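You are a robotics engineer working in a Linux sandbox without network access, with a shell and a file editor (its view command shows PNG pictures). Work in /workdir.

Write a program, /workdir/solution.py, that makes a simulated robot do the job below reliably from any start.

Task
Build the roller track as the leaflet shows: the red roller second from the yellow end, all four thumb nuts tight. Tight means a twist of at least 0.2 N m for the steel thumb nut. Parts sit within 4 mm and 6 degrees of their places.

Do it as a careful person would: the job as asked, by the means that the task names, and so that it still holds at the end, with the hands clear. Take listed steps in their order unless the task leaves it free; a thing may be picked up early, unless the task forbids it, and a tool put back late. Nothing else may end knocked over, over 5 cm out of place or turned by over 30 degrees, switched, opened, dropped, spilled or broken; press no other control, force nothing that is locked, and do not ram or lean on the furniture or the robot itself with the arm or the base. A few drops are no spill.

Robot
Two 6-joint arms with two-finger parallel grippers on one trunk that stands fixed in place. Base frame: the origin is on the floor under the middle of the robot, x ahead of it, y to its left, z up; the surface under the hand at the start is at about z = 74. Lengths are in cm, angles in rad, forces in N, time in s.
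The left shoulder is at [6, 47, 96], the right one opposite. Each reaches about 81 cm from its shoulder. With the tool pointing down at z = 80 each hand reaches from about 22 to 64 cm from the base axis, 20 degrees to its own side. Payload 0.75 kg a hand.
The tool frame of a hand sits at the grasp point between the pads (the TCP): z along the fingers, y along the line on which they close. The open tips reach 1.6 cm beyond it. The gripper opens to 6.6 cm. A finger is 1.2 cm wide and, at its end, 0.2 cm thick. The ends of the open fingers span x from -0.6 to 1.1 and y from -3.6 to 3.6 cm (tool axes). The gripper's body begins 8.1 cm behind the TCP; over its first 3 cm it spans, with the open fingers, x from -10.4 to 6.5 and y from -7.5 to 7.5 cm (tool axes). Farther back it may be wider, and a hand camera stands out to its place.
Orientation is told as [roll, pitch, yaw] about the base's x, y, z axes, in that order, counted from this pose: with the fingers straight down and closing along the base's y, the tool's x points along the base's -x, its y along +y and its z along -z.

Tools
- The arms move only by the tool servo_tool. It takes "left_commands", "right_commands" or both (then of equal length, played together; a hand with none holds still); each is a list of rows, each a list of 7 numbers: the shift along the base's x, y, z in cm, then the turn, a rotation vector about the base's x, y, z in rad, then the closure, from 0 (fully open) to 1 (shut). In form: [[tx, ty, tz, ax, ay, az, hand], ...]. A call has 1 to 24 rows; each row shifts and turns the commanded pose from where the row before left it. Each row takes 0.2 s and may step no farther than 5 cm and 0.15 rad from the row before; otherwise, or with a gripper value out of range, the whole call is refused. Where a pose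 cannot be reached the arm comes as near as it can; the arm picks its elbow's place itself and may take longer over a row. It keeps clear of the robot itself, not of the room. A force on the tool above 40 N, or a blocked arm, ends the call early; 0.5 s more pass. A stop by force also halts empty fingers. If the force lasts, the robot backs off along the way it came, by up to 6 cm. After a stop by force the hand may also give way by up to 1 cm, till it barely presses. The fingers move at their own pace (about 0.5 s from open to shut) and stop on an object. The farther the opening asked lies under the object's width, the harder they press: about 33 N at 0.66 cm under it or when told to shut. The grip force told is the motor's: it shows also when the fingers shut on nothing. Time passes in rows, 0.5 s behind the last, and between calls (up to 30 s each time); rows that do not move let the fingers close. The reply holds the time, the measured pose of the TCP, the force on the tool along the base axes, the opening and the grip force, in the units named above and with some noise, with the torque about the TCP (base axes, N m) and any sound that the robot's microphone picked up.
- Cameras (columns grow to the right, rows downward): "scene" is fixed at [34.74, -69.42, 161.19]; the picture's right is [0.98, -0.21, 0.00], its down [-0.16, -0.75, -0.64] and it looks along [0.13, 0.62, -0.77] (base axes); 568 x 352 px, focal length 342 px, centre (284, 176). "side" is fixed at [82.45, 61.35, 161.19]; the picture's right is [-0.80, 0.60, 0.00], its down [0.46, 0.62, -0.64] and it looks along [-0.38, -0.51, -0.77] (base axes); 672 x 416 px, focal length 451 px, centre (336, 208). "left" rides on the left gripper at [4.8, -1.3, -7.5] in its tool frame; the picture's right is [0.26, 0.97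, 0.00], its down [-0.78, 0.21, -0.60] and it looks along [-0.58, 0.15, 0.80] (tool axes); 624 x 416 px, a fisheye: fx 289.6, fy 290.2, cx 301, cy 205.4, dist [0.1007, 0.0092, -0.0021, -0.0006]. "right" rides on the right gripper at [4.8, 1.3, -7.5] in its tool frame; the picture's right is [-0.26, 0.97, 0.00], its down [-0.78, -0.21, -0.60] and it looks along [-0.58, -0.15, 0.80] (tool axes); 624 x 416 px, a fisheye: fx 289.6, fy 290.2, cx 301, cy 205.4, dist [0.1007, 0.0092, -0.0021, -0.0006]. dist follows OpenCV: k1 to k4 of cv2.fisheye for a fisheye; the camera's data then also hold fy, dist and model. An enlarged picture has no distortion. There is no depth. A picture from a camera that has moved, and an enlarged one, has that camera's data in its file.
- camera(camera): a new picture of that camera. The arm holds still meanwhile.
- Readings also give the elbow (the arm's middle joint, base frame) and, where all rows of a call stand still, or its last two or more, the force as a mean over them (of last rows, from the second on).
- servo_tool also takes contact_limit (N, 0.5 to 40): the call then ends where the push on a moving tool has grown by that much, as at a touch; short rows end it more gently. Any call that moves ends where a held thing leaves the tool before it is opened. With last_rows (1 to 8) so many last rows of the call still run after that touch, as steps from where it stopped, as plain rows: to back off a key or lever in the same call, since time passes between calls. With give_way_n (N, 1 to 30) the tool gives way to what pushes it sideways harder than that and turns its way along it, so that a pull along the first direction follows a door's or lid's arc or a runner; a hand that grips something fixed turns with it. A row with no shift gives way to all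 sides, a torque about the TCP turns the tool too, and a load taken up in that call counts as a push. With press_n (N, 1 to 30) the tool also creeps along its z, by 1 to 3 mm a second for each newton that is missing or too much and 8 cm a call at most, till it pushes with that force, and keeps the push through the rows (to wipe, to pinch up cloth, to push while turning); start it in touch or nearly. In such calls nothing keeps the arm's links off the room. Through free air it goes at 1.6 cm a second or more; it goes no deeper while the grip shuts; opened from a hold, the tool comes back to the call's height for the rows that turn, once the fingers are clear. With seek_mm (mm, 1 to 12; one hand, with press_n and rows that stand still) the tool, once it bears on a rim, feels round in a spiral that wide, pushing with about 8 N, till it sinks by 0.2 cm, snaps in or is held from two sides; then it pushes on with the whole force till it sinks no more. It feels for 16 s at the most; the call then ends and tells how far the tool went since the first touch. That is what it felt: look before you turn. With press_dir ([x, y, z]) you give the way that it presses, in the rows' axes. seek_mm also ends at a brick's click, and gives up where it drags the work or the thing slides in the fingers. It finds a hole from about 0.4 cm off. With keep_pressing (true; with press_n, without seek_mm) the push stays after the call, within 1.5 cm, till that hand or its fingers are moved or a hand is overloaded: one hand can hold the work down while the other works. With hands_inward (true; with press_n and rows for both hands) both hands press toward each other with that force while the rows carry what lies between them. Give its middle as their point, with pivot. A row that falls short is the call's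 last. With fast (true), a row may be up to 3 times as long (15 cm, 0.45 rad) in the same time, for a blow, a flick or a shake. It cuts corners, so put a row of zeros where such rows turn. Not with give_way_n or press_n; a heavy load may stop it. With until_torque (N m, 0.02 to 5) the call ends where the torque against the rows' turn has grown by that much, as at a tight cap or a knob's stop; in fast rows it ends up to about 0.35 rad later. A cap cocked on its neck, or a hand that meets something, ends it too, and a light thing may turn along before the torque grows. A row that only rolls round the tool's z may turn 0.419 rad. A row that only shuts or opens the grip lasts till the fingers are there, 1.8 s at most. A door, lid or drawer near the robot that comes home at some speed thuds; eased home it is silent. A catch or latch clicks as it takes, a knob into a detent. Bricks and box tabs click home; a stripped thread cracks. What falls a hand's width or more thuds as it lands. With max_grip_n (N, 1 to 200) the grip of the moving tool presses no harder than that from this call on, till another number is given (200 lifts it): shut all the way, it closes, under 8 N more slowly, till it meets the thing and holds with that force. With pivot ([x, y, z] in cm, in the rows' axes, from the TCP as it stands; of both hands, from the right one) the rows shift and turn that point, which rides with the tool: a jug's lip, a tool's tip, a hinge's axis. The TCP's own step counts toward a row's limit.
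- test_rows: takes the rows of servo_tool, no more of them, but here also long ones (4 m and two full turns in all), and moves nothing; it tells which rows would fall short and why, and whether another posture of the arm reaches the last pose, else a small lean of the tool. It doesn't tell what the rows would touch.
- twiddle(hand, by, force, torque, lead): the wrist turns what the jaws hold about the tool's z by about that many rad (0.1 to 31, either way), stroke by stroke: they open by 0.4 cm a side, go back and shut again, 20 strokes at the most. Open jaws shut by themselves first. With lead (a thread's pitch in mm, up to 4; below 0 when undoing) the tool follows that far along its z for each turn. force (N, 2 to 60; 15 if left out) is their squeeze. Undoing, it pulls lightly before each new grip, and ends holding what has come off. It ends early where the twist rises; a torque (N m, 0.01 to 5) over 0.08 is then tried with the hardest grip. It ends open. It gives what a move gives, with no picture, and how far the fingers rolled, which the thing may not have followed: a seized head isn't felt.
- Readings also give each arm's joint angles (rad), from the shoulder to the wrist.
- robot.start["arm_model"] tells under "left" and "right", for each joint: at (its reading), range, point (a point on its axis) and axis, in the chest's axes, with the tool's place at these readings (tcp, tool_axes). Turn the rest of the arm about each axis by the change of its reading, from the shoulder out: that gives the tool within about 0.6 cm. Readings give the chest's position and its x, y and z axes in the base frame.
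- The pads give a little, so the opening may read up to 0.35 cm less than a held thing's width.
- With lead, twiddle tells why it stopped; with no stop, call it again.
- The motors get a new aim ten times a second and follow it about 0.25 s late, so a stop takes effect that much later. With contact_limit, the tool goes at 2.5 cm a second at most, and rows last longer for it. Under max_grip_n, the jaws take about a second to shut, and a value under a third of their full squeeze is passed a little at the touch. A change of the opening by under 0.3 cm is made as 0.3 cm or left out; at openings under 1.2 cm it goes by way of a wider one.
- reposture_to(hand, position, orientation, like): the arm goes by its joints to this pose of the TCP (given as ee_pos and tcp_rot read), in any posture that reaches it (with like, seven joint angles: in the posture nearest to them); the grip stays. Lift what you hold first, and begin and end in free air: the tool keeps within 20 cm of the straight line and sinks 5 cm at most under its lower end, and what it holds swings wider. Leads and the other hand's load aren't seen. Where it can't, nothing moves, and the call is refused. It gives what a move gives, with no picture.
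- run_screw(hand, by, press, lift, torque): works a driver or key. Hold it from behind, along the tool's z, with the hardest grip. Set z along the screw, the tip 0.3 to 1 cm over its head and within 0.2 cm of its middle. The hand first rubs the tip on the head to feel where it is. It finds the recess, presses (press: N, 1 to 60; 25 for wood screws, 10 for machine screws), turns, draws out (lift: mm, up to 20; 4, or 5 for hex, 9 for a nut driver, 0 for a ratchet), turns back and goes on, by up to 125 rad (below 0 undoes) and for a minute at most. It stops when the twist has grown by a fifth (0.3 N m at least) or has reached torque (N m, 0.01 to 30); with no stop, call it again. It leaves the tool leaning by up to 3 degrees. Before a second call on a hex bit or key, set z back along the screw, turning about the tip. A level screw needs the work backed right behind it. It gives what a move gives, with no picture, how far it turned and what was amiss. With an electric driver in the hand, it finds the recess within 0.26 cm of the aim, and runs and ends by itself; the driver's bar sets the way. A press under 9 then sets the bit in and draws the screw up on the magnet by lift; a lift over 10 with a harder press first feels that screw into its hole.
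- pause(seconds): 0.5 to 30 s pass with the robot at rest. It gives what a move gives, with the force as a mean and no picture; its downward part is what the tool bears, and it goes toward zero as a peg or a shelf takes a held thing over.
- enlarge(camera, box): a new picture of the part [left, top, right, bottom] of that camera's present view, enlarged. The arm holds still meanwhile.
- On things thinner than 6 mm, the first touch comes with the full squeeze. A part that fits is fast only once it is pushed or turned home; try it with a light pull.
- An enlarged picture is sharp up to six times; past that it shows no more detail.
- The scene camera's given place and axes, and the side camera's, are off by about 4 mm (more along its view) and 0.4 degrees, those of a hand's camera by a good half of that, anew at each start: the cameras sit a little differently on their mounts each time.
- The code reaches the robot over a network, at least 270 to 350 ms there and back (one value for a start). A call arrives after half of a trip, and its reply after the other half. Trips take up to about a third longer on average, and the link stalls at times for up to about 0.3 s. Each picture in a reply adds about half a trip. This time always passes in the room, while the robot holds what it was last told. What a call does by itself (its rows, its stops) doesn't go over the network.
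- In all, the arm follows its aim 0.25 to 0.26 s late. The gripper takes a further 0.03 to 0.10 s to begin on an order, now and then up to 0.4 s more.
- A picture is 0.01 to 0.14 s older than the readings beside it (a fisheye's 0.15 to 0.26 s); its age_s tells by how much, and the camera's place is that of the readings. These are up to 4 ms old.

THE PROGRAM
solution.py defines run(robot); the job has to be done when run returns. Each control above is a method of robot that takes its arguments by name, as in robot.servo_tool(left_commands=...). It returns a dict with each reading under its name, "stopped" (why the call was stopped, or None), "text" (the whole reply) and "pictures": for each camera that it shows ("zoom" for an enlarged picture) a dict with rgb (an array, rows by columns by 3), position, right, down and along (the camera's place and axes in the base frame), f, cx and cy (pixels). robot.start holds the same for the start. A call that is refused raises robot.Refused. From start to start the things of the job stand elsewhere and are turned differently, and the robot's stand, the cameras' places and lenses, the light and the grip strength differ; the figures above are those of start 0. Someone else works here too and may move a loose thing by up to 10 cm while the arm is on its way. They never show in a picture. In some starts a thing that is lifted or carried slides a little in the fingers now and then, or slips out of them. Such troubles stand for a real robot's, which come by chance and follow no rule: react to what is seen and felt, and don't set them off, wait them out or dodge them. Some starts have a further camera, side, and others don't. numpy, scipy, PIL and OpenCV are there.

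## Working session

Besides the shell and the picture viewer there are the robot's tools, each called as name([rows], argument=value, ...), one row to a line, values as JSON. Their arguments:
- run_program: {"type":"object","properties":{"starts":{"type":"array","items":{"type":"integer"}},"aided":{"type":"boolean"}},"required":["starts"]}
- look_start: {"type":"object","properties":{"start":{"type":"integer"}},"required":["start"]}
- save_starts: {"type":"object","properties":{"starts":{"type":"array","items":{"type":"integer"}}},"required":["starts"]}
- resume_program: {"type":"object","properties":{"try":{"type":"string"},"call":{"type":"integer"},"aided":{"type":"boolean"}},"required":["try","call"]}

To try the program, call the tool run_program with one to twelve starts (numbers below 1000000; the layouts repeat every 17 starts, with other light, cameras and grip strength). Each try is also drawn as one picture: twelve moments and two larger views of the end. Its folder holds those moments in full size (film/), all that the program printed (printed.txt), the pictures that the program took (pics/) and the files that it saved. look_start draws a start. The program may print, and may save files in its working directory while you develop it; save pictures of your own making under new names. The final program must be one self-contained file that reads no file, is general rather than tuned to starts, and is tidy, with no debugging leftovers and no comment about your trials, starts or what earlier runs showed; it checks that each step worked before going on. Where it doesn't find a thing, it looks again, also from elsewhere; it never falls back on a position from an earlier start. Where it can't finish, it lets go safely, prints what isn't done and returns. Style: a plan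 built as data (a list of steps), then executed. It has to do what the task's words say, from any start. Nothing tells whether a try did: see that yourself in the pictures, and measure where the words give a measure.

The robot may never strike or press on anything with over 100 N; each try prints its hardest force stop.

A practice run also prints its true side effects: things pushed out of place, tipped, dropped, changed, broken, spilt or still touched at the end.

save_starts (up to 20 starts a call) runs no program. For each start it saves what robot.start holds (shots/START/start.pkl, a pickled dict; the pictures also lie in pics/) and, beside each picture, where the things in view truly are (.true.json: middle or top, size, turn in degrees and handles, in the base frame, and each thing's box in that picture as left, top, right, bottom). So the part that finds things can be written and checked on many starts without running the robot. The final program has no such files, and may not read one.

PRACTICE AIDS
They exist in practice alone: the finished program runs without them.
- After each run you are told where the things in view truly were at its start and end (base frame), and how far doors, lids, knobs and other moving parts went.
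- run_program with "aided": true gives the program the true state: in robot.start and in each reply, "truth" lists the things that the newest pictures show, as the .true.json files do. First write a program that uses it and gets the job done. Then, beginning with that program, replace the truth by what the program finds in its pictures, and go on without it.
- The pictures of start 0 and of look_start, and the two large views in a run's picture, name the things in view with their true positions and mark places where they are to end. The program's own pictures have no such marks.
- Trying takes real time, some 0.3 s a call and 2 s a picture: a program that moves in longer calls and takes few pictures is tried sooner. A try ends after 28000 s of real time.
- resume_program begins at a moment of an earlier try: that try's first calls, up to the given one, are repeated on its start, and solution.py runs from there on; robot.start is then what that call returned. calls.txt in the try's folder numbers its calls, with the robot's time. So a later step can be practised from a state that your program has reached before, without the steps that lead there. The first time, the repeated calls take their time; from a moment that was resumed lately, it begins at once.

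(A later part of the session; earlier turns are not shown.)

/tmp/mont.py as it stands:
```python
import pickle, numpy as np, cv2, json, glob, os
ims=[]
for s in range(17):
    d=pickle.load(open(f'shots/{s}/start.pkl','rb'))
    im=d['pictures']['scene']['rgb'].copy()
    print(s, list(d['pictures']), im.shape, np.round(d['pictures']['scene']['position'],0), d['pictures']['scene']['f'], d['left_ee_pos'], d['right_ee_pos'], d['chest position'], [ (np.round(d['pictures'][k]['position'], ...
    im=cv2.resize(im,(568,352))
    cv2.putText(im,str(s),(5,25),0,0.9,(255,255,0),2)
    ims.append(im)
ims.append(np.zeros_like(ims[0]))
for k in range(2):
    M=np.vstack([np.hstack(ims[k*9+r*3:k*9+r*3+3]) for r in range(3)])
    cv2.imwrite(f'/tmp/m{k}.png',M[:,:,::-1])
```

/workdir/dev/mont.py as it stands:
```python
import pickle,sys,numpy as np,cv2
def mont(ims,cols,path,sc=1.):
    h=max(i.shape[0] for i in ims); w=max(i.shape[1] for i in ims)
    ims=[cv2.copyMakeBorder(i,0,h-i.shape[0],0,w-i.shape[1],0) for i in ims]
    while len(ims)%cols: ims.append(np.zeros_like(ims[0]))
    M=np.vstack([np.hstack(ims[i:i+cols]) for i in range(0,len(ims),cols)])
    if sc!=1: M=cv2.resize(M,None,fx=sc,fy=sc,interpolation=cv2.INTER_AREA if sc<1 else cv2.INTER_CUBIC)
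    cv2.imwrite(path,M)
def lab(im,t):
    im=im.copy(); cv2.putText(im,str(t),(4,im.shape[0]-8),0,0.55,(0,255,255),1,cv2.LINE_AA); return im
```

```bash
cd /workdir; ls; ls dev dev/src runs; cat dev/src/a_head.py dev/src/b_shapes.py
```

```text
dev
pics
runs
shots
solution.py
start0
dev:
an1.py
ba0.py
ba1.py
ba2.py
base.py
e1.py
e2.py
e3.py
fing.py
fing2.py
geo.py
mont.py
src
t1.py

dev/src:
a_head.py
b_shapes.py
c_vision.py

runs:
001_start0
003_start10
004_start10
004_start27
004_start44
005_start101
005_start102
005_start103
005_start104
005_start105
005_start106
005_start107
005_start108
005_start109
005_start110
005_start111
005_start112
"""Builds the roller track of the leaflet with two soft arms.

Every part is found, gripped and set in by fitting its known shape to the pictures of the hand cameras.
The far side of the frame lies beyond the reach of an upright hand, so the rails are first laid aside,
parts are passed to the hand that needs them, and the frame is drawn to the front of the table.
Lengths are in cm, angles in rad, and a pose is a 4 x 4 matrix.
"""
import itertools
from dataclasses import dataclass

import cv2
import numpy as np
from scipy.spatial.transform import Rotation

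cv2.setNumThreads(1)

TABLE = 74.0
HANDS = ("left", "right")
SIDE = {"left": 1.0, "right": -1.0}
OTHER = {"left": "right", "right": "left"}
FULL_OPENING = 6.6
X, Y, Z = np.eye(3)


# ---------------------------------------------------------------- poses

def rotation(vector):
    return cv2.Rodrigues(np.asarray(vector, float))[0]


def rotation_vector(matrix):
    return Rotation.from_matrix(matrix).as_rotvec()


def pose(position=(0, 0, 0), axes=None):
    result = np.eye(4)
    result[:3, 3] = position
    if axes is not None:
        result[:3, :3] = axes
    return result


def flat(x, y, yaw, z=TABLE):
    return pose((x, y, z), rotation(yaw * Z))


def heading(placed):
    return np.arctan2(placed[1, 0], placed[0, 0])


def inverse(placed):
    return pose(-placed[:3, :3].T @ placed[:3, 3], placed[:3, :3].T)


def carry(placed, points):
    return points @ placed[:3, :3].T + placed[:3, 3]


def shifted(placed, shift):
    return pose(shift) @ placed


def from_twist(twist):
    return pose(twist[:3], rotation(twist[3:]))


def to_twist(placed):
    return np.r_[placed[:3, 3], rotation_vector(placed[:3, :3])]


def between(start, end, share):
    return start @ from_twist(share * to_twist(inverse(start) @ end))


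def adjoint(placed):
    axes, result = placed[:3, :3], np.zeros((6, 6))
    result[:3, :3] = result[3:, 3:] = axes
    result[:3, 3:] = np.cross(placed[:3, 3], axes.T).T
    return result


def spread(shifts, turns, pivot=np.eye(4)):
    """The covariance of a body's pose, in its own axes, that may shift along and turn about the pivot's axes."""
    root = adjoint(pivot) * np.r_[np.broadcast_to(shifts, 3), np.broadcast_to(turns, 3)]
    return root @ root.T


def unit(vector):
    return vector / np.maximum(np.linalg.norm(vector, axis=-1, keepdims=True), 1e-9)


def dot(first, second):
    return np.sum(first * second, axis=-1)


# ---------------------------------------------------------------- shapes

# A cue weighs the relative change of red, green and blue that tells a face from what lies beside it.
ANY = (0, 0, 0)
LIGHT = (0.33, 0.34, 0.33)
METAL = (-0.5, 0, 1.5)
NEUTRAL = (-2, 0, 2)
YELLOW = (0.5, 0.5, -1)
BLUE = (-1, 0, 1)
RED = (1, -1, 0)
DARK = (-1, 0, 0)


class Shape:
    """Points on the edges of a body, its round rods, and boxes that hide what lies behind it."""

    def __init__(self):
        self.edges = np.zeros((0, 6, 3))
        self.rods = []
        self.boxes = []

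    def add(self, points, along, face, side, cue, inner_cue):
        """Edge points between two faces: `cue` holds where they lie on the outline, `inner_cue` elsewhere."""
        fields = [np.broadcast_to(field, points.shape) for field in (points, along, face, side, cue, inner_cue)]
        self.edges = np.concatenate([self.edges, np.stack(fields, axis=1)])

    def line(self, start, end, face, side, cue, inner_cue=None, gap=0.35):
        start, end = np.array(start, float), np.array(end, float)
        count = max(1, round(np.linalg.norm(end - start) / gap) - 1)
        points = np.linspace(start, end, count + 2)[1:-1]
        self.add(points, unit(end - start), face, side, cue, cue if inner_cue is None else inner_cue)

    def ring(self, centre, axis, radius, kind, cue, inner_cue=None, count=16):
        """A circle: the "rim" of an end face, a "hole" or a "spot" in a face, or a "band" round a rod."""
        angles = np.arange(count)[:, None] * 2 * np.pi / count
        first = np.cross(axis, X if abs(axis[0]) < 0.9 else Y)
        out = np.cos(angles) * first + np.sin(angles) * np.cross(axis, first)
        face, side = {"rim": (axis, out), "hole": (axis, axis - 0.01 * out), "spot": (axis, axis + 0.01 * out),
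                      "band": (out, out + 0.01 * axis)}[kind]
        self.add(centre + radius * out, np.cross(axis, out), face, unit(side), cue,
                 cue if inner_cue is None else inner_cue)

    def rod(self, start, end, radius, cue=ANY, gap=0.3):
        start, end = np.array(start, float), np.array(end, float)
        count = max(3, round(np.linalg.norm(end - start) / gap))
        self.rods.append((np.linspace(start, end, count), unit(end - start), radius, np.array(cue, float)))

    def top(self, low, high, cue, inner_cue=None, ends=True):
        (x0, y0), (x1, y1, z) = low[:2], high
        for y, side in ((y0, -Y), (y1, Y)):
            self.line((x0, y, z), (x1, y, z), Z, side, cue, inner_cue)
        for x, side in ((x0, -X), (x1, X)) if ends else ():
            self.line((x, y0, z), (x, y1, z), Z, side, cue, inner_cue, gap=0.25)

    def include(self, other, placed, edges=True):
        """Adds another shape that stands square to this one."""
        turn = placed[:3, :3].T
        self.boxes += [np.sort(carry(placed, np.array(box, float)), axis=0) for box in other.boxes]
        if edges:
            moved = other.edges.copy()
            moved[:, 0] = carry(placed, moved[:, 0])
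            moved[:, 1:4] = moved[:, 1:4] @ turn
            self.edges = np.concatenate([self.edges, moved])
            self.rods += [(carry(placed, points), axis @ turn, radius, cue) for points, axis, radius, cue in other.rods]
        return self

    def hides(self, points, eye):
        hidden = np.zeros(len(points), bool)
        rays = eye - points
        rays = np.where(np.abs(rays) < 1e-9, 1e-9, rays)
        for low, high in self.boxes:
            first, second = (np.add(low, 0.03) - points) / rays, (np.subtract(high, 0.03) - points) / rays
            enters, leaves = np.minimum(first, second).max(axis=1), np.maximum(first, second).min(axis=1)
            hidden |= (leaves > np.maximum(enters, 0)) & (enters < 1)
        return hidden

    def seen_from(self, eye):
        """The edge points in view, with their directions, the way off their face, and their cues."""
        points, along, face, side, cue, inner_cue = self.edges.transpose(1, 0, 2)
        sight = unit(eye - points)
        face_seen, side_seen = dot(sight, face) > 0.02, dot(sight, side) > 0.02
        blend = dot(face, side)[:, None]
        off = unit(np.where(face_seen[:, None], side - blend * face, face - blend * side))
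        cue = np.where((face_seen & side_seen)[:, None], inner_cue, cue)
        found = [np.stack([points, along, off, cue], axis=1)[face_seen | side_seen]]
        found[0] = found[0][~self.hides(found[0][:, 0], eye)]
        for middle, axis, radius, cue in self.rods:
            toward = eye - middle[0] - axis * dot(eye - middle[0], axis)
            lean = min(radius / np.linalg.norm(toward), 0.99)
            for sign in (-1, 1):
                off = lean * unit(toward) + sign * np.sqrt(1 - lean ** 2) * np.cross(axis, unit(toward))
                rows = np.stack(np.broadcast_arrays(middle + radius * off, axis, off, cue), axis=1)
                found.append(rows if radius > 1 and len(self.boxes) < 3 else rows[~self.hides(rows[:, 0], eye)])
        return np.concatenate(found).transpose(1, 0, 2)


# The frame's x runs toward its yellow end, and its z up from the table.
FRAME_LENGTH, FRAME_OUTER, FRAME_INNER, WALL_TOP = 17.0, 9.8, 7.5, 4.8
SLOTS = (12.5, 7.5, 2.5, -2.5, -7.5, -12.5)
SLOT_FLOOR, AXLE_RADIUS = 3.8, 0.35
STUD_X, STUD_Y, STUD_TOP = 10.0, 8.7, 8.1
BAR_X, BAR_TOP, PIN_Y, PIN_TOP = 15.8, 3.0, 4.0, 5.2


def stud_shape(foot):
    shape = Shape()
    shape.rod((0, 0, foot + 0.25), (0, 0, STUD_TOP - 0.15), 0.3, gap=0.15 if foot > WALL_TOP else 0.3)
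    shape.ring(STUD_TOP * Z, Z, 0.228, "spot", ANY, count=10)
    return shape


def frame_shape():
    shape = Shape()
    bounds = np.r_[-FRAME_LENGTH - 0.635, sorted(SLOTS), FRAME_LENGTH + 0.635]
    for y0, y1 in ((-FRAME_OUTER, -FRAME_INNER), (FRAME_INNER, FRAME_OUTER)):
        shape.boxes.append(((-FRAME_LENGTH, y0, 0), (FRAME_LENGTH, y1, SLOT_FLOOR)))
        for start, end in zip(bounds[:-1] + 0.635, bounds[1:] - 0.635):
            shape.top((start, y0), (end, y1, WALL_TOP), METAL)
            shape.boxes.append(((start, y0, 0), (end, y1, WALL_TOP)))
        for x in SLOTS:
            for y, side in ((y0, -Y), (y1, Y)):
                shape.line((x - 0.435, y, SLOT_FLOOR), (x + 0.435, y, SLOT_FLOOR), Z, side, METAL, gap=0.25)
        for x in (-STUD_X, STUD_X):
            shape.include(stud_shape(WALL_TOP), pose((x, np.sign(y0) * STUD_Y, 0)))
    for x, cue, inner_cue in ((BAR_X, YELLOW, LIGHT), (-BAR_X, DARK, ANY)):
        shape.boxes.append(((x - 1.2, -FRAME_INNER, 0), (x + 1.2, FRAME_INNER, BAR_TOP)))
        for side in (-X, X):
            middle = np.array([x, 0, BAR_TOP]) + 1.19 * side
            shape.line(middle - FRAME_INNER * Y, middle + FRAME_INNER * Y, Z, side, cue, inner_cue)
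        for y in (-PIN_Y, PIN_Y):
            shape.rod((x, y, BAR_TOP + 0.5), (x, y, PIN_TOP - 0.2), 0.4, METAL)
            shape.ring(np.array([x, y, PIN_TOP]), Z, 0.25, "spot", LIGHT, count=10)
    return shape


def bar_shape(length, width, height, hole_x, hole_radius, cue):
    """A bar with two upright holes; its origin is in the middle of its underside."""
    shape = Shape()
    x, y = length / 2, width / 2
    shape.boxes.append(((-x, -y, 0), (x, y, height)))
    shape.top((-x, -y), (x, y, height), cue, ANY if cue == DARK else LIGHT)
    for sign in (-1, 1):
        shape.ring(np.array([sign * hole_x, 0, height]), Z, hole_radius, "hole", LIGHT)
        shape.line((-x, sign * y, 0), (x, sign * y, 0), sign * Y, -Z, cue, gap=0.9)
        shape.line((sign * x, -y, 0), (sign * x, y, 0), sign * X, -Z, cue, gap=0.6)
        for other in (-1, 1):
            shape.line((sign * x, other * y, 0), (sign * x, other * y, height), sign * X, other * Y, cue, ANY, gap=0.5)
    return shape


def roller_shape(cue, radius=1.45, tube=6.6, cap=6.95, end=7.2, end_radius=1.2, tip=8.4):
    """A roller along x; its origin is in its middle."""
    shape = Shape()
    shape.rod(-(tube - 0.2) * X, (tube - 0.2) * X, radius, cue)
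    shape.boxes.append(((-end, -radius, -0.6), (end, radius, 0.6)))
    shape.boxes.append(((-end, -1.0, -1.0), (end, 1.0, 1.0)))
    for side in (-X, X):
        shape.ring(tube * side, side, radius, "band", LIGHT if cue == ANY else RED, count=40)
        shape.rod((end + 0.2) * side, (tip - 0.15) * side, AXLE_RADIUS, gap=0.2)
    return shape


def nut_shape(radius=1.2, height=1.45, hole_radius=0.3):
    shape = Shape()
    shape.ring(height * Z, Z, radius, "rim", METAL, count=48)
    shape.edges = shape.edges[:, [0, 1, 2, 3, 4, 5]]
    shape.ring(height * Z, Z, hole_radius, "hole", LIGHT, count=20)
    shape.edges[:, 3] = unit(shape.edges[:, 3] * 0.01 + Z) * (np.arange(len(shape.edges)) < 48)[:, None] \
        + shape.edges[:, 3] * (np.arange(len(shape.edges)) >= 48)[:, None]
    shape.boxes.append(((-0.85, -0.85, 0), (0.85, 0.85, height)))
    return shape
```

```bash
cd /workdir; cat dev/src/c_vision.py; cat dev/t1.py; cat dev/base.py
```

```text
# ---------------------------------------------------------------- pictures

TABLE_COLOUR = np.array([160.0, 140.0, 105.0])

# Two convex pieces round one finger, in the tool's axes, with y counted from its pad.
FINGER = (np.array([(0.9, 0, 1.75), (-0.35, 0, 1.85), (0.9, 0.2, 1.75), (-0.35, 0.2, 1.85), (2.1, 0, -3.8),
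                    (2.1, 2.3, -3.8), (-2.0, 0, -4.6), (-2.0, 2.3, -4.6)]),
          np.array([(2.1, 0, -3.8), (2.1, 2.4, -3.8), (2.9, 0, -4.7), (2.9, 2.5, -4.7), (2.8, 0, -5.8), (2.8, 2.7, -5.8),
                    (2.1, 0, -7.3), (2.1, 2.7, -7.3), (-2.0, 0, -4.6), (-2.0, 2.7, -4.6), (-2.0, 0.6, -7.5),
                    (-2.0, 2.7, -7.5)]))


class Picture:
    """A picture with its lens. `camera` is where it was taken from, as far as that is known."""

    def __init__(self, shot):
        self.lens = {key: value for key, value in shot.items() if key != "rgb"}
        self.fisheye = shot.get("model") == "fisheye"
        self.rgb = cv2.GaussianBlur(shot["rgb"].astype(np.float32), (0, 0), 0.6)
        self.size = np.array(self.rgb.shape[1::-1])
        self.focal = np.array([shot["f"], shot.get("fy", shot["f"])])
        self.centre = np.array([shot["cx"], shot["cy"]])
        axes = Rotation.from_matrix(np.array([shot["right"], shot["down"], shot["along"]]).T).as_matrix()
        self.camera = pose(shot["position"], axes)
        self.blind = np.zeros(self.rgb.shape[:2], np.uint8)

    def project(self, points):
        """The pixels of points that are given in the camera's axes."""
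        if not self.fisheye:
            return points[..., :2] / np.maximum(points[..., 2:], 0.05) * self.focal + self.centre
        radius = np.maximum(np.hypot(points[..., 0], points[..., 1]), 1e-9)
        angle = np.minimum(np.arctan2(radius, points[..., 2]), 1.5)
        bent = angle * np.polyval([*self.lens["dist"][::-1], 1], angle ** 2)
        return points[..., :2] * (bent / radius)[..., None] * self.focal + self.centre

    def shows(self, pixels, margin=3):
        inside = np.all((pixels >= margin) & (pixels < self.size - margin - 1), axis=-1)
        cells = np.clip(pixels, 0, self.size - 1).astype(int)
        return inside & (self.blind[cells[..., 1], cells[..., 0]] == 0)

    def sample(self, pixels, method=cv2.INTER_LINEAR):
        return cv2.remap(self.rgb, pixels.astype(np.float32), None, method, borderMode=cv2.BORDER_REPLICATE)

    def mask_fingers(self, mount, opening, margin):
        self.blind[:] = 0
        for piece, side in itertools.product(FINGER, (-1, 1)):
            corners = (piece + opening / 2 * Y) * (1, side, 1)
            chords = np.linspace(corners[:, None], corners[None], 5).reshape(-1, 3)
            pixels = self.project(carry(inverse(mount), chords))
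            cv2.fillConvexPoly(self.blind, cv2.convexHull(np.clip(pixels, -5000, 5000).round().astype(np.int32)), 1)
        width = 2 * round(margin * self.focal[0]) + 1
        self.blind = cv2.dilate(self.blind, cv2.getStructuringElement(cv2.MORPH_ELLIPSE, (width, width)))
        if self.fisheye:
            columns, rows = np.meshgrid(*map(np.arange, self.size))
            self.blind[np.hypot(columns - self.centre[0], rows - self.centre[1]) > 355] = 1


@dataclass
class Fit:
    """A body's pose in the camera's axes, what the picture tells of it, and the share of its edges that showed."""
    placed: np.ndarray
    information: np.ndarray
    quality: float
    count: int


class Outline:
    """The edges of a shape as they should appear in a picture."""

    def __init__(self, picture, shape, placed, obstacles):
        self.picture = picture
        points, along, off, cue = shape.seen_from(inverse(placed)[:3, 3])
        in_camera = carry(placed, points)
        pixels = picture.project(in_camera)
        keep = picture.shows(pixels) & (in_camera[:, 2] > 0.5)
        for obstacle, where in obstacles:
            keep &= ~obstacle.hides(carry(inverse(where), in_camera), inverse(where)[:3, 3])
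        self.points, self.cue, self.pixels = points[keep], cue[keep], pixels[keep]
        self.along = unit(picture.project(carry(placed, self.points + 0.01 * along[keep])) - self.pixels)
        across = self.along[:, ::-1] * (-1, 1)
        outward = picture.project(carry(placed, self.points + 0.01 * off[keep])) - self.pixels
        self.across = across * np.where(dot(across, outward) < 0, -1, 1)[:, None]

    def profiles(self, reach):
        """Across each edge: the offsets, how well the change there suits the cue, and how strong it is."""
        offsets = np.arange(-reach - 2, reach + 2.01, 0.5)
        line = self.pixels[:, None] + offsets[:, None] * self.across[:, None]
        colours = sum(self.picture.sample(line + step * self.along[:, None]) for step in (-1.3, 0, 1.3)) / 3
        fall = colours[:, :-4] - colours[:, 4:]
        relative = fall / (colours[:, :-4] + colours[:, 4:] + 24) * 2
        suits = np.where(self.cue.any(axis=1)[:, None], dot(relative, self.cue[:, None]),
                         np.linalg.norm(relative, axis=2) / 2)
        return offsets[2:-2], suits, np.linalg.norm(fall, axis=2)

    def match(self, reach):
        """For each edge point, how far off the most likely edge in the picture lies, and whether there is one."""
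        offsets, suits, strength = self.profiles(reach)
        signal = strength if reach <= 2 else suits
        peak = (signal[:, 1:-1] >= signal[:, :-2]) & (signal[:, 1:-1] > signal[:, 2:]) & (suits[:, 1:-1] > 0.05)
        score = peak * np.sqrt(np.clip(suits[:, 1:-1], 0, 0.5)) * np.exp(-(offsets[1:-1] / reach) ** 2)
        best, rows = score.argmax(axis=1), np.arange(len(score))
        before, at, after = (signal[rows, best + step] for step in range(3))
        found = score[rows, best] > 0
        return offsets[best + 1] + found * 0.25 * (before - after) / np.minimum(before - 2 * at + after, -1e-6), found


def fit_shape(picture, shape, guess, looseness, reaches=(6, 4, 2.5, 1.5, 1.5), obstacles=(), start=None):
    """Moves a shape from its guessed pose, as far as the covariance allows, until it lies on the picture's edges."""
    prior = np.linalg.inv(looseness)
    placed = guess if start is None else start
    nudges = [from_twist(step) for step in np.eye(6) * 1e-4]
    for reach in reaches:
        outline = Outline(picture, shape, placed, obstacles)
        if len(outline.points) < 12:
            return Fit(guess, np.zeros((6, 6)), 0.0, 0)
        offsets, found = outline.match(reach)
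        points, across = outline.points[found], outline.across[found]
        aims = dot(outline.pixels[found], across) + offsets[found]
        here = dot(picture.project(carry(placed, points)), across)
        slopes = np.stack([dot(picture.project(carry(placed @ nudge, points)), across) - here
                           for nudge in nudges], axis=1) / 1e-4
        miss, scale = here - aims, max(0.5, 0.35 * reach)
        strayed, step = to_twist(inverse(guess) @ placed), np.zeros(6)
        for _ in range(5):
            weights = 1 / (1 + ((miss + slopes @ step) / scale) ** 2) ** 2 / (2 * scale) ** 2
            information = (slopes.T * weights) @ slopes
            step = -np.linalg.solve(information + prior, (slopes.T * weights) @ miss + prior @ strayed)
        placed = placed @ from_twist(step)
    hits = np.sum(np.abs(miss + slopes @ step) < 1.0)
    return Fit(placed, information, hits / len(found), len(found))


def search_shape(picture, shape, guess, looseness, obstacles=(), span=0.05, tries=3, enough=0.8):
    """Like fit_shape, for a guess that may be off by `span` rad in the picture: tries the likeliest shifts."""
    outline = Outline(picture, shape, guess, obstacles)
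    if len(outline.points) < 12:
        return Fit(guess, np.zeros((6, 6)), 0.0, 0)
    reach = span * picture.focal[0]
    offsets, suits, _ = outline.profiles(np.ceil(1.5 * reach))
    suits = cv2.blur(np.clip(suits, 0, 0.3).astype(np.float32), (7, 1))
    grid = np.stack(np.meshgrid(*[np.linspace(-reach, reach, 21)] * 2), axis=-1)
    cells = np.round((grid @ outline.across.T - offsets[0]) * 2).astype(int)
    score = suits[np.arange(len(suits)), cells].mean(axis=-1).astype(np.float32)
    peaks = np.argwhere(score >= cv2.dilate(score, np.ones((3, 3))))
    best = None
    for row, column in sorted(peaks, key=lambda cell: -score[tuple(cell)])[:tries]:
        right, down = grid[row, column] / picture.focal
        start = pose(axes=rotation((-down, right, 0))) @ guess
        wide = (0.5 * reach, 0.35 * reach) if reach > 20 else ()
        fit = fit_shape(picture, shape, guess, looseness, (*wide, 7, 5, 3.5, 2.5, 1.5, 1.5), obstacles, start)
        if best is None or fit.quality > best.quality:
            best = fit
        if best.quality > enough:
            break
    return best
import glob,pickle,sys,time
for f in ('a_head','b_shapes','c_vision'): exec(open(f'/workdir/dev/src/{f}.py').read())
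from mont import *
np.set_printoptions(precision=2,suppress=True,linewidth=200)
def tool(read,h): return pose(read[h+'_ee_pos'],Rotation.from_euler('xyz',read[h+'_tcp_rot']).as_matrix()@np.diag([-1.,1,-1]))
def pic(l):
    p=Picture(l['pic']); h=l['cam']; p.mask_fingers(inverse(tool(l['read'],h))@p.camera,l['read'][h+'_grip_width'],0.035); return p
def draw(p,shape,T,obst=(),sc=1,im=None,col=(255,0,255)):
    if im is None:
        im=np.clip(p.rgb,0,255).astype(np.uint8)[:,:,::-1].copy(); 
        im=cv2.resize(im,None,fx=sc,fy=sc,interpolation=cv2.INTER_CUBIC)
        cs,_=cv2.findContours(cv2.resize(p.blind,None,fx=sc,fy=sc,interpolation=0),cv2.RETR_LIST,cv2.CHAIN_APPROX_SIMPLE); cv2.drawContours(im,cs,-1,(0,200,0),1)
    if shape is not None:
        o=Outline(p,shape,T,obst)
        for u in o.pixels: cv2.circle(im,tuple(np.round(((u+.5)*sc-.5)*16).astype(int)),9,col,-1,cv2.LINE_AA,4)
    return im
if __name__=='__main__':
    F=frame_shape(); res={}; ims=[]
    for d in sorted(glob.glob('../runs/005*')):
        L=pickle.load(open(d+'/log.pkl','rb')); st=pickle.load(open(d+'/start.pkl','rb'))
        t=[t for t in st['truth'] if t['name']=='track frame'][0]; W=flat(*t['centre'][:2],np.radians(t['yaw'])); q=[]; t0=time.time()
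        for l in L:
            if l['tag'].startswith('frame'):
                p=pic(l); G=inverse(p.camera)@W
                f=search_shape(p,F,G,spread(1,0.06,inverse(W)@tool(l['read'],l['cam'])),span=0.11,tries=5)
                q.append(f.quality); res.setdefault(d,[]).append((l['cam'],l['tag'],l['read'],p.camera,f.placed,f.information,f.quality,f.count))
                if f.quality<0.6: ims.append(lab(draw(p,F,f.placed),d[-3:]+l['tag']+' %.2f'%f.quality))
        print(d[-3:],np.array(q),round(time.time()-t0,1))
    pickle.dump(res,open('/tmp/fits.pkl','wb'))
    if ims: mont(ims[:9],3,'/tmp/a.png')
import numpy as np, cv2, time, pickle
from scipy.spatial.transform import Rotation as Rot
R0=np.diag([-1.,1.,-1.])
def rv(v): return Rot.from_rotvec(v).as_matrix()
def vr(R): return Rot.from_matrix(R).as_rotvec()
def rpy(r,p,y): return Rot.from_euler('xyz',[r,p,y]).as_matrix()@R0
class Bot:
    def __init__(s,robot):
        s.r=robot; s.last=robot.start; s.grip={'left':0.,'right':0.}; s.log=[]
    def pose(s,h): return np.array(s.last[h+'_ee_pos']), rpy(*s.last[h+'_tcp_rot'])
    def call(s,name,**k):
        r=getattr(s.r,name)(**k)
        if 'left_ee_pos' in r: s.last=r
        return r
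    def rows(s,h,rows,**k):
        r=None
        for i in range(0,len(rows),24):
            r=s.call('servo_tool',**{h+'_commands':[[float(x) for x in q] for q in rows[i:i+24]]},**k)
            if r['stopped']: print('STOP',r['stopped']); break
        return r
    def shift(s,h,d,w=(0,0,0),step=3.,**k):
        d=np.array(d,float); w=np.array(w,float)
        n=int(max(1,np.ceil(np.linalg.norm(d)/step),np.ceil(np.linalg.norm(w)/0.13)))
        return s.rows(h,[[*(d/n),*(w/n),s.grip[h]]]*n,**k)
    def goto(s,h,p,R,it=1,**k):
        for i in range(it):
            p0,Rc=s.pose(h)
            r=s.shift(h,np.array(p)-p0,vr(R@Rc.T),**k)
        return r
    def hand(s,h,c,**k):
        s.grip[h]=c
        return s.rows(h,[[0,0,0,0,0,0,c]],**k)
    def show(s,h,tag=''):
        l=s.last
        print(tag,'t',l['time_s'],l[h+'_ee_pos'],l[h+'_tcp_rot'],'F',l[h+'_wrist_force'],'T',l[h+'_ft_torque'],'w',l[h+'_grip_width'],l[h+'_gripper_force'],'q',l[h+'_joint angles'],l['stopped'])
    def snap(s,cam,tag,box=None):
        r=s.call('camera',camera=cam) if box is None else s.call('enlarge',camera=cam,box=box)
        p=r['pictures'][cam if box is None else 'zoom']
        s.log.append(dict(tag=tag,cam=cam,box=box,pic=p,read={k:v for k,v in s.last.items() if k not in('pictures','text','arm_model')},truth=r.get('truth')))
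        return p
    def save(s): pickle.dump(s.log,open('log.pkl','wb'))
```

View /tmp/a.png

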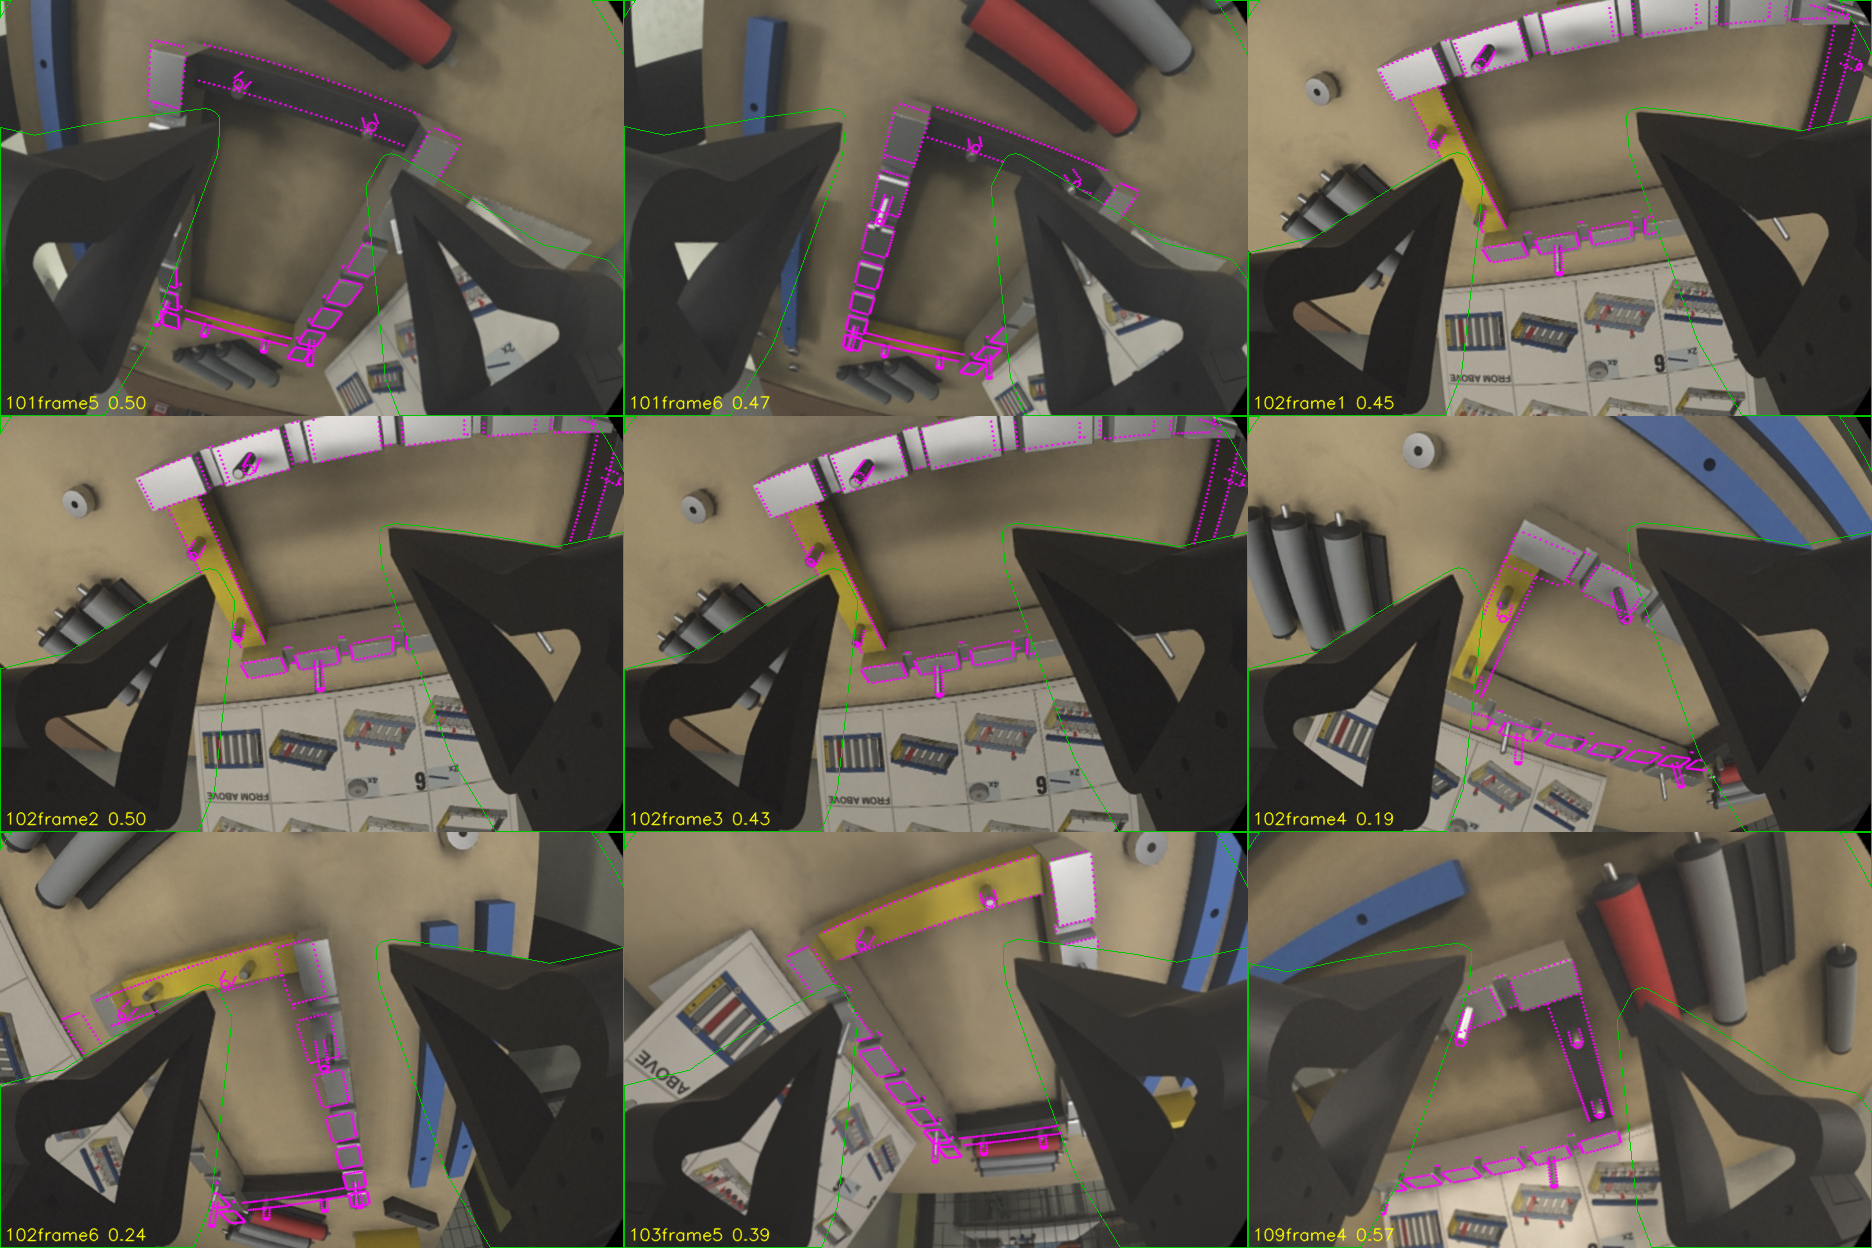

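```bash
cd /workdir; cat dev/e3.py; cat dev/e2.py | head -60; cat dev/an1.py; cat dev/mont.py
```

```text
SH={'left':np.array([6,47,96.]),'right':np.array([6,-47,96.])}
def lean(h,p,R):
    d=np.array(p)-SH[h]; d[2]=0; d/=np.linalg.norm(d); ax=np.cross(d,[0,0,1])
    for t in np.arange(0,0.9,0.03):
        R1=rv(ax*t)@R
        if np.linalg.norm(p-20*R1[:,2]-SH[h])<58.5: return R1
    return R1
def run(robot):
    b=Bot(robot); t0=time.time(); H=('left','right'); T=robot.start['truth']
    def both(tg):
        D={}; n=1
        for h in tg:
            p0,Rc=b.pose(h); d=np.array(tg[h][0])-p0; w=vr(tg[h][1]@Rc.T); D[h]=(d,w)
            n=int(max(n,np.ceil(np.linalg.norm(d)/4),np.ceil(np.linalg.norm(w)/0.14)))
        for i in range(0,n,23):
            r=b.call('servo_tool',**{h+'_commands':[[*map(float,D[h][0]/n),*map(float,D[h][1]/n),b.grip[h]]]*min(23,n-i)+[[0]*6+[b.grip[h]]] for h in tg})
            if r['stopped']: print(r['stopped'])
    def grip(c):
        for h in H: b.grip[h]=c
        b.call('servo_tool',**{h+'_commands':[[0]*6+[c]] for h in H})
    sg={'left':1,'right':-1}
    for i,(x,pitch) in enumerate([(32,0.55),(38,0.25),(42,-0.05)]):
        both({h:([x,28*sg[h],103],rpy(0,pitch,0)) for h in H})
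        for h in H: b.snap(h,f'survey{i}')
        if i==1:
            for c in (0.33,0.66,1.):
                grip(c)
                for h in H: b.snap(h,f'grip{c}')
            grip(0.)
            for h in H: b.snap(h,'tips',[180,80,430,230])
    fr=[t for t in T if t['name']=='track frame'][0]; c=np.array(fr['centre'][:2])
    for h in H:
        s=sg[h]; o=[k for k in H if k!=h][0]
        both({o:([30,40*sg[o],103],rpy(0,0,0))})
        for i,(dx,dy,z,yaw) in enumerate([(-4,10,98,0),(-6,8,88,0),(-5.5,8.5,88.5,0),(-6,8,88,0),(-10,16,88,-0.7),(0,16,87,-1.57),(-8,18,90,-1.57),(-3,10,88,0.7),(-6,6,88,1.57)]):
            p=np.r_[c+[dx,dy*s],z]
            both({h:(p,lean(h,p,rpy(0,0,yaw*s)))}); b.snap(h,f'frame{i}')
    both({h:([36,30*sg[h],100],rpy(0,0,0)) for h in H})
    done=set()
    for t in T:
        if t['name'] in done or t['name'] in('track frame','roller rest'): continue
        done.add(t['name']); c=np.array(t['centre']); h='left' if c[1]>0 else 'right'
        yaw=np.radians(t['yaw']+(0 if t['name']=='guide rail' else 90)); ref=-sg[h]*0.5
        yaw=(yaw-ref+np.pi/2)%np.pi-np.pi/2+ref
        if 'nut' in t['name']: yaw=0
        for k,(dz,pitch,off) in enumerate([(12,0,0),(6,0,0),(11,0.45,-2)]):
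            R=rpy(0,0,yaw); p=c+[0,0,dz]-R[:,0]*off; R=rv(R[:,1]*pitch)@R
            both({h:(p,lean(h,p,R))}); b.snap(h,f'{t["name"]}{k}')
        b.snap(h,f'{t["name"]}z',[150,0,450,300])
        b.shift(h,[0,0,8]); both({h:([36,30*sg[h],100],rpy(0,0,0))})
    b.save(); pickle.dump(robot.start,open('start.pkl','wb')); print('end',time.time()-t0)
def fk(m,q):
    R=np.eye(3); t=np.zeros(3)
    for i in range(7):
        a=np.array(m['axis'][i]); 
        if not a.any(): continue
        Ri=rv(a/np.linalg.norm(a)*(q[i]-m['at'][i])); p=np.array(m['point'][i])
        t=t+R@(p-Ri@p); R=R@Ri
    A=Rot.from_matrix(np.array(m['tool_axes']).T).as_matrix()
    return R@np.array(m['tcp'])+t+[0,0,96], R@A
def run(robot):
    b=Bot(robot); t0=time.time(); print('begin',t0)
    rng=np.random.default_rng(int(robot.start['right_ee_pos'][0]*100))
    M=robot.start['arm_model']
    H=('left','right')
    cmd={h:(b.pose(h)[0],rpy(0,0,0)) for h in H}
    data=[]
    def both(tg,extra=0):
        n=1
        D={}
        for h in H:
            d=tg[h][0]-cmd[h][0]; w=vr(tg[h][1]@cmd[h][1].T); D[h]=(d,w)
            n=int(max(n,np.ceil(np.linalg.norm(d)/3),np.ceil(np.linalg.norm(w)/0.13)))
        r=b.call('servo_tool',**{h+'_commands':[[*map(float,D[h][0]/n),*map(float,D[h][1]/n),0.]]*n+[[0]*7]*extra for h in H})
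        for h in H: cmd[h]=tg[h]
        data.append(dict(cmd=dict(cmd),n=n,extra=extra,read={k:v for k,v in r.items() if k not in('pictures','text','truth')}))
        if r['stopped']: print(r['stopped'])
    for P in ([38,17,86],[50,35,84]):
        both({'left':(np.array(P,float),rpy(0,0,0)),'right':(np.array(P)*[1.,-1,1],rpy(0,0,0))})
        q0={h:np.array(b.last[h+'_joint angles']) for h in H}
        q={h:q0[h].copy() for h in H}
        for k in range(22):
            sc=[0.004,0.008,0.015,0.025][k%4]
            for h in H:
                dq=rng.normal(size=7)*sc*[0.7,0.7,0,1,2,2,2]-0.3*(q[h]-q0[h]); q[h]=q[h]+dq
            both({h:fk(M[h],q[h]) for h in H},extra=[0,0,3][k%3])
    pickle.dump((M,data),open('fric.pkl','wb'))
    print('fric done',time.time()-t0)
    fr=[t for t in robot.start['truth'] if t['name']=='track frame'][0]
    y=np.radians(fr['yaw']); c=np.array(fr['centre'])
    g=c+15.9*np.array([np.cos(y),np.sin(y),0])
    h='right'
    b.shift(h,[0,0,5]); b.hand(h,0.3)
    b.goto(h,[g[0],g[1],85],rpy(0,0,y+np.pi/2),it=2); b.snap(h,'above')
    b.goto(h,[g[0],g[1],77],rpy(0,0,y+np.pi/2),it=2); b.show(h); b.snap(h,'at')
    b.hand(h,1.); b.show(h); b.snap(h,'shut')
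    for k in range(4):
        b.shift(h,[0,1.6,0],step=0.8); b.show(h,'drag')
    b.snap(h,'dragged')
    b.hand(h,0.3); b.shift(h,[0,0,10])
    b.save(); print('end',time.time())
import sys; sys.path.insert(0,'dev')
from base import *
exec(open('dev/e2.py').read().split('def run')[0])
import glob
np.set_printoptions(precision=1,suppress=True,linewidth=200)
def jac(m,q):
    p,R=fk(m,q); J=np.zeros((6,7))
    for i in range(7):
        d=np.zeros(7); d[i]=1e-5; p1,R1=fk(m,q+d); J[:,i]=np.r_[p1-p,vr(R1@R.T)]/1e-5
    return J
def ik(m,p,R,q):
    q=q.copy()
    for k in range(8):
        p1,R1=fk(m,q); q+=np.linalg.pinv(jac(m,q))@np.r_[p-p1,vr(R@R1.T)]
    return q
if __name__=='__main__':
  for d in sorted(glob.glob('runs/004*'))[:1]:
    M,data=pickle.load(open(d+'/fric.pkl','rb'))
    for h in ('left','right')[1:]:
        m=M[h]; prev=None
        for e in data:
            r=e['read']; q=np.array(r[h+'_joint angles'])
            p=np.array(r[h+'_ee_pos']); R=rpy(*r[h+'_tcp_rot'])
            qm=ik(m,p,R,q); qc=ik(m,*e['cmd'][h],q)
            J=jac(m,qm); tau=J.T@np.r_[np.array(r[h+'_wrist_force'])/100,r[h+'_ft_torque']]
            I=[0,1,3,4,5,6]
            if prev is not None: print(e['extra'],'dcmd',np.round(1000*(qc-prev[0])[I]).astype(int),'dq',np.round(1000*(qm-prev[1])[I]).astype(int),'err',np.round(1000*(qc-qm)[I]).astype(int),'tau',np.round(10*tau[I]).astype(int),'q-qm',np.round(1000*(q-qm)[I]).astype(int))
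            prev=qc,qm
import pickle,sys,numpy as np,cv2
def mont(ims,cols,path,sc=1.):
    h=max(i.shape[0] for i in ims); w=max(i.shape[1] for i in ims)
    ims=[cv2.copyMakeBorder(i,0,h-i.shape[0],0,w-i.shape[1],0) for i in ims]
    while len(ims)%cols: ims.append(np.zeros_like(ims[0]))
    M=np.vstack([np.hstack(ims[i:i+cols]) for i in range(0,len(ims),cols)])
    if sc!=1: M=cv2.resize(M,None,fx=sc,fy=sc,interpolation=cv2.INTER_AREA if sc<1 else cv2.INTER_CUBIC)
    cv2.imwrite(path,M)
def lab(im,t):
    im=im.copy(); cv2.putText(im,str(t),(4,im.shape[0]-8),0,0.55,(0,255,255),1,cv2.LINE_AA); return im
```

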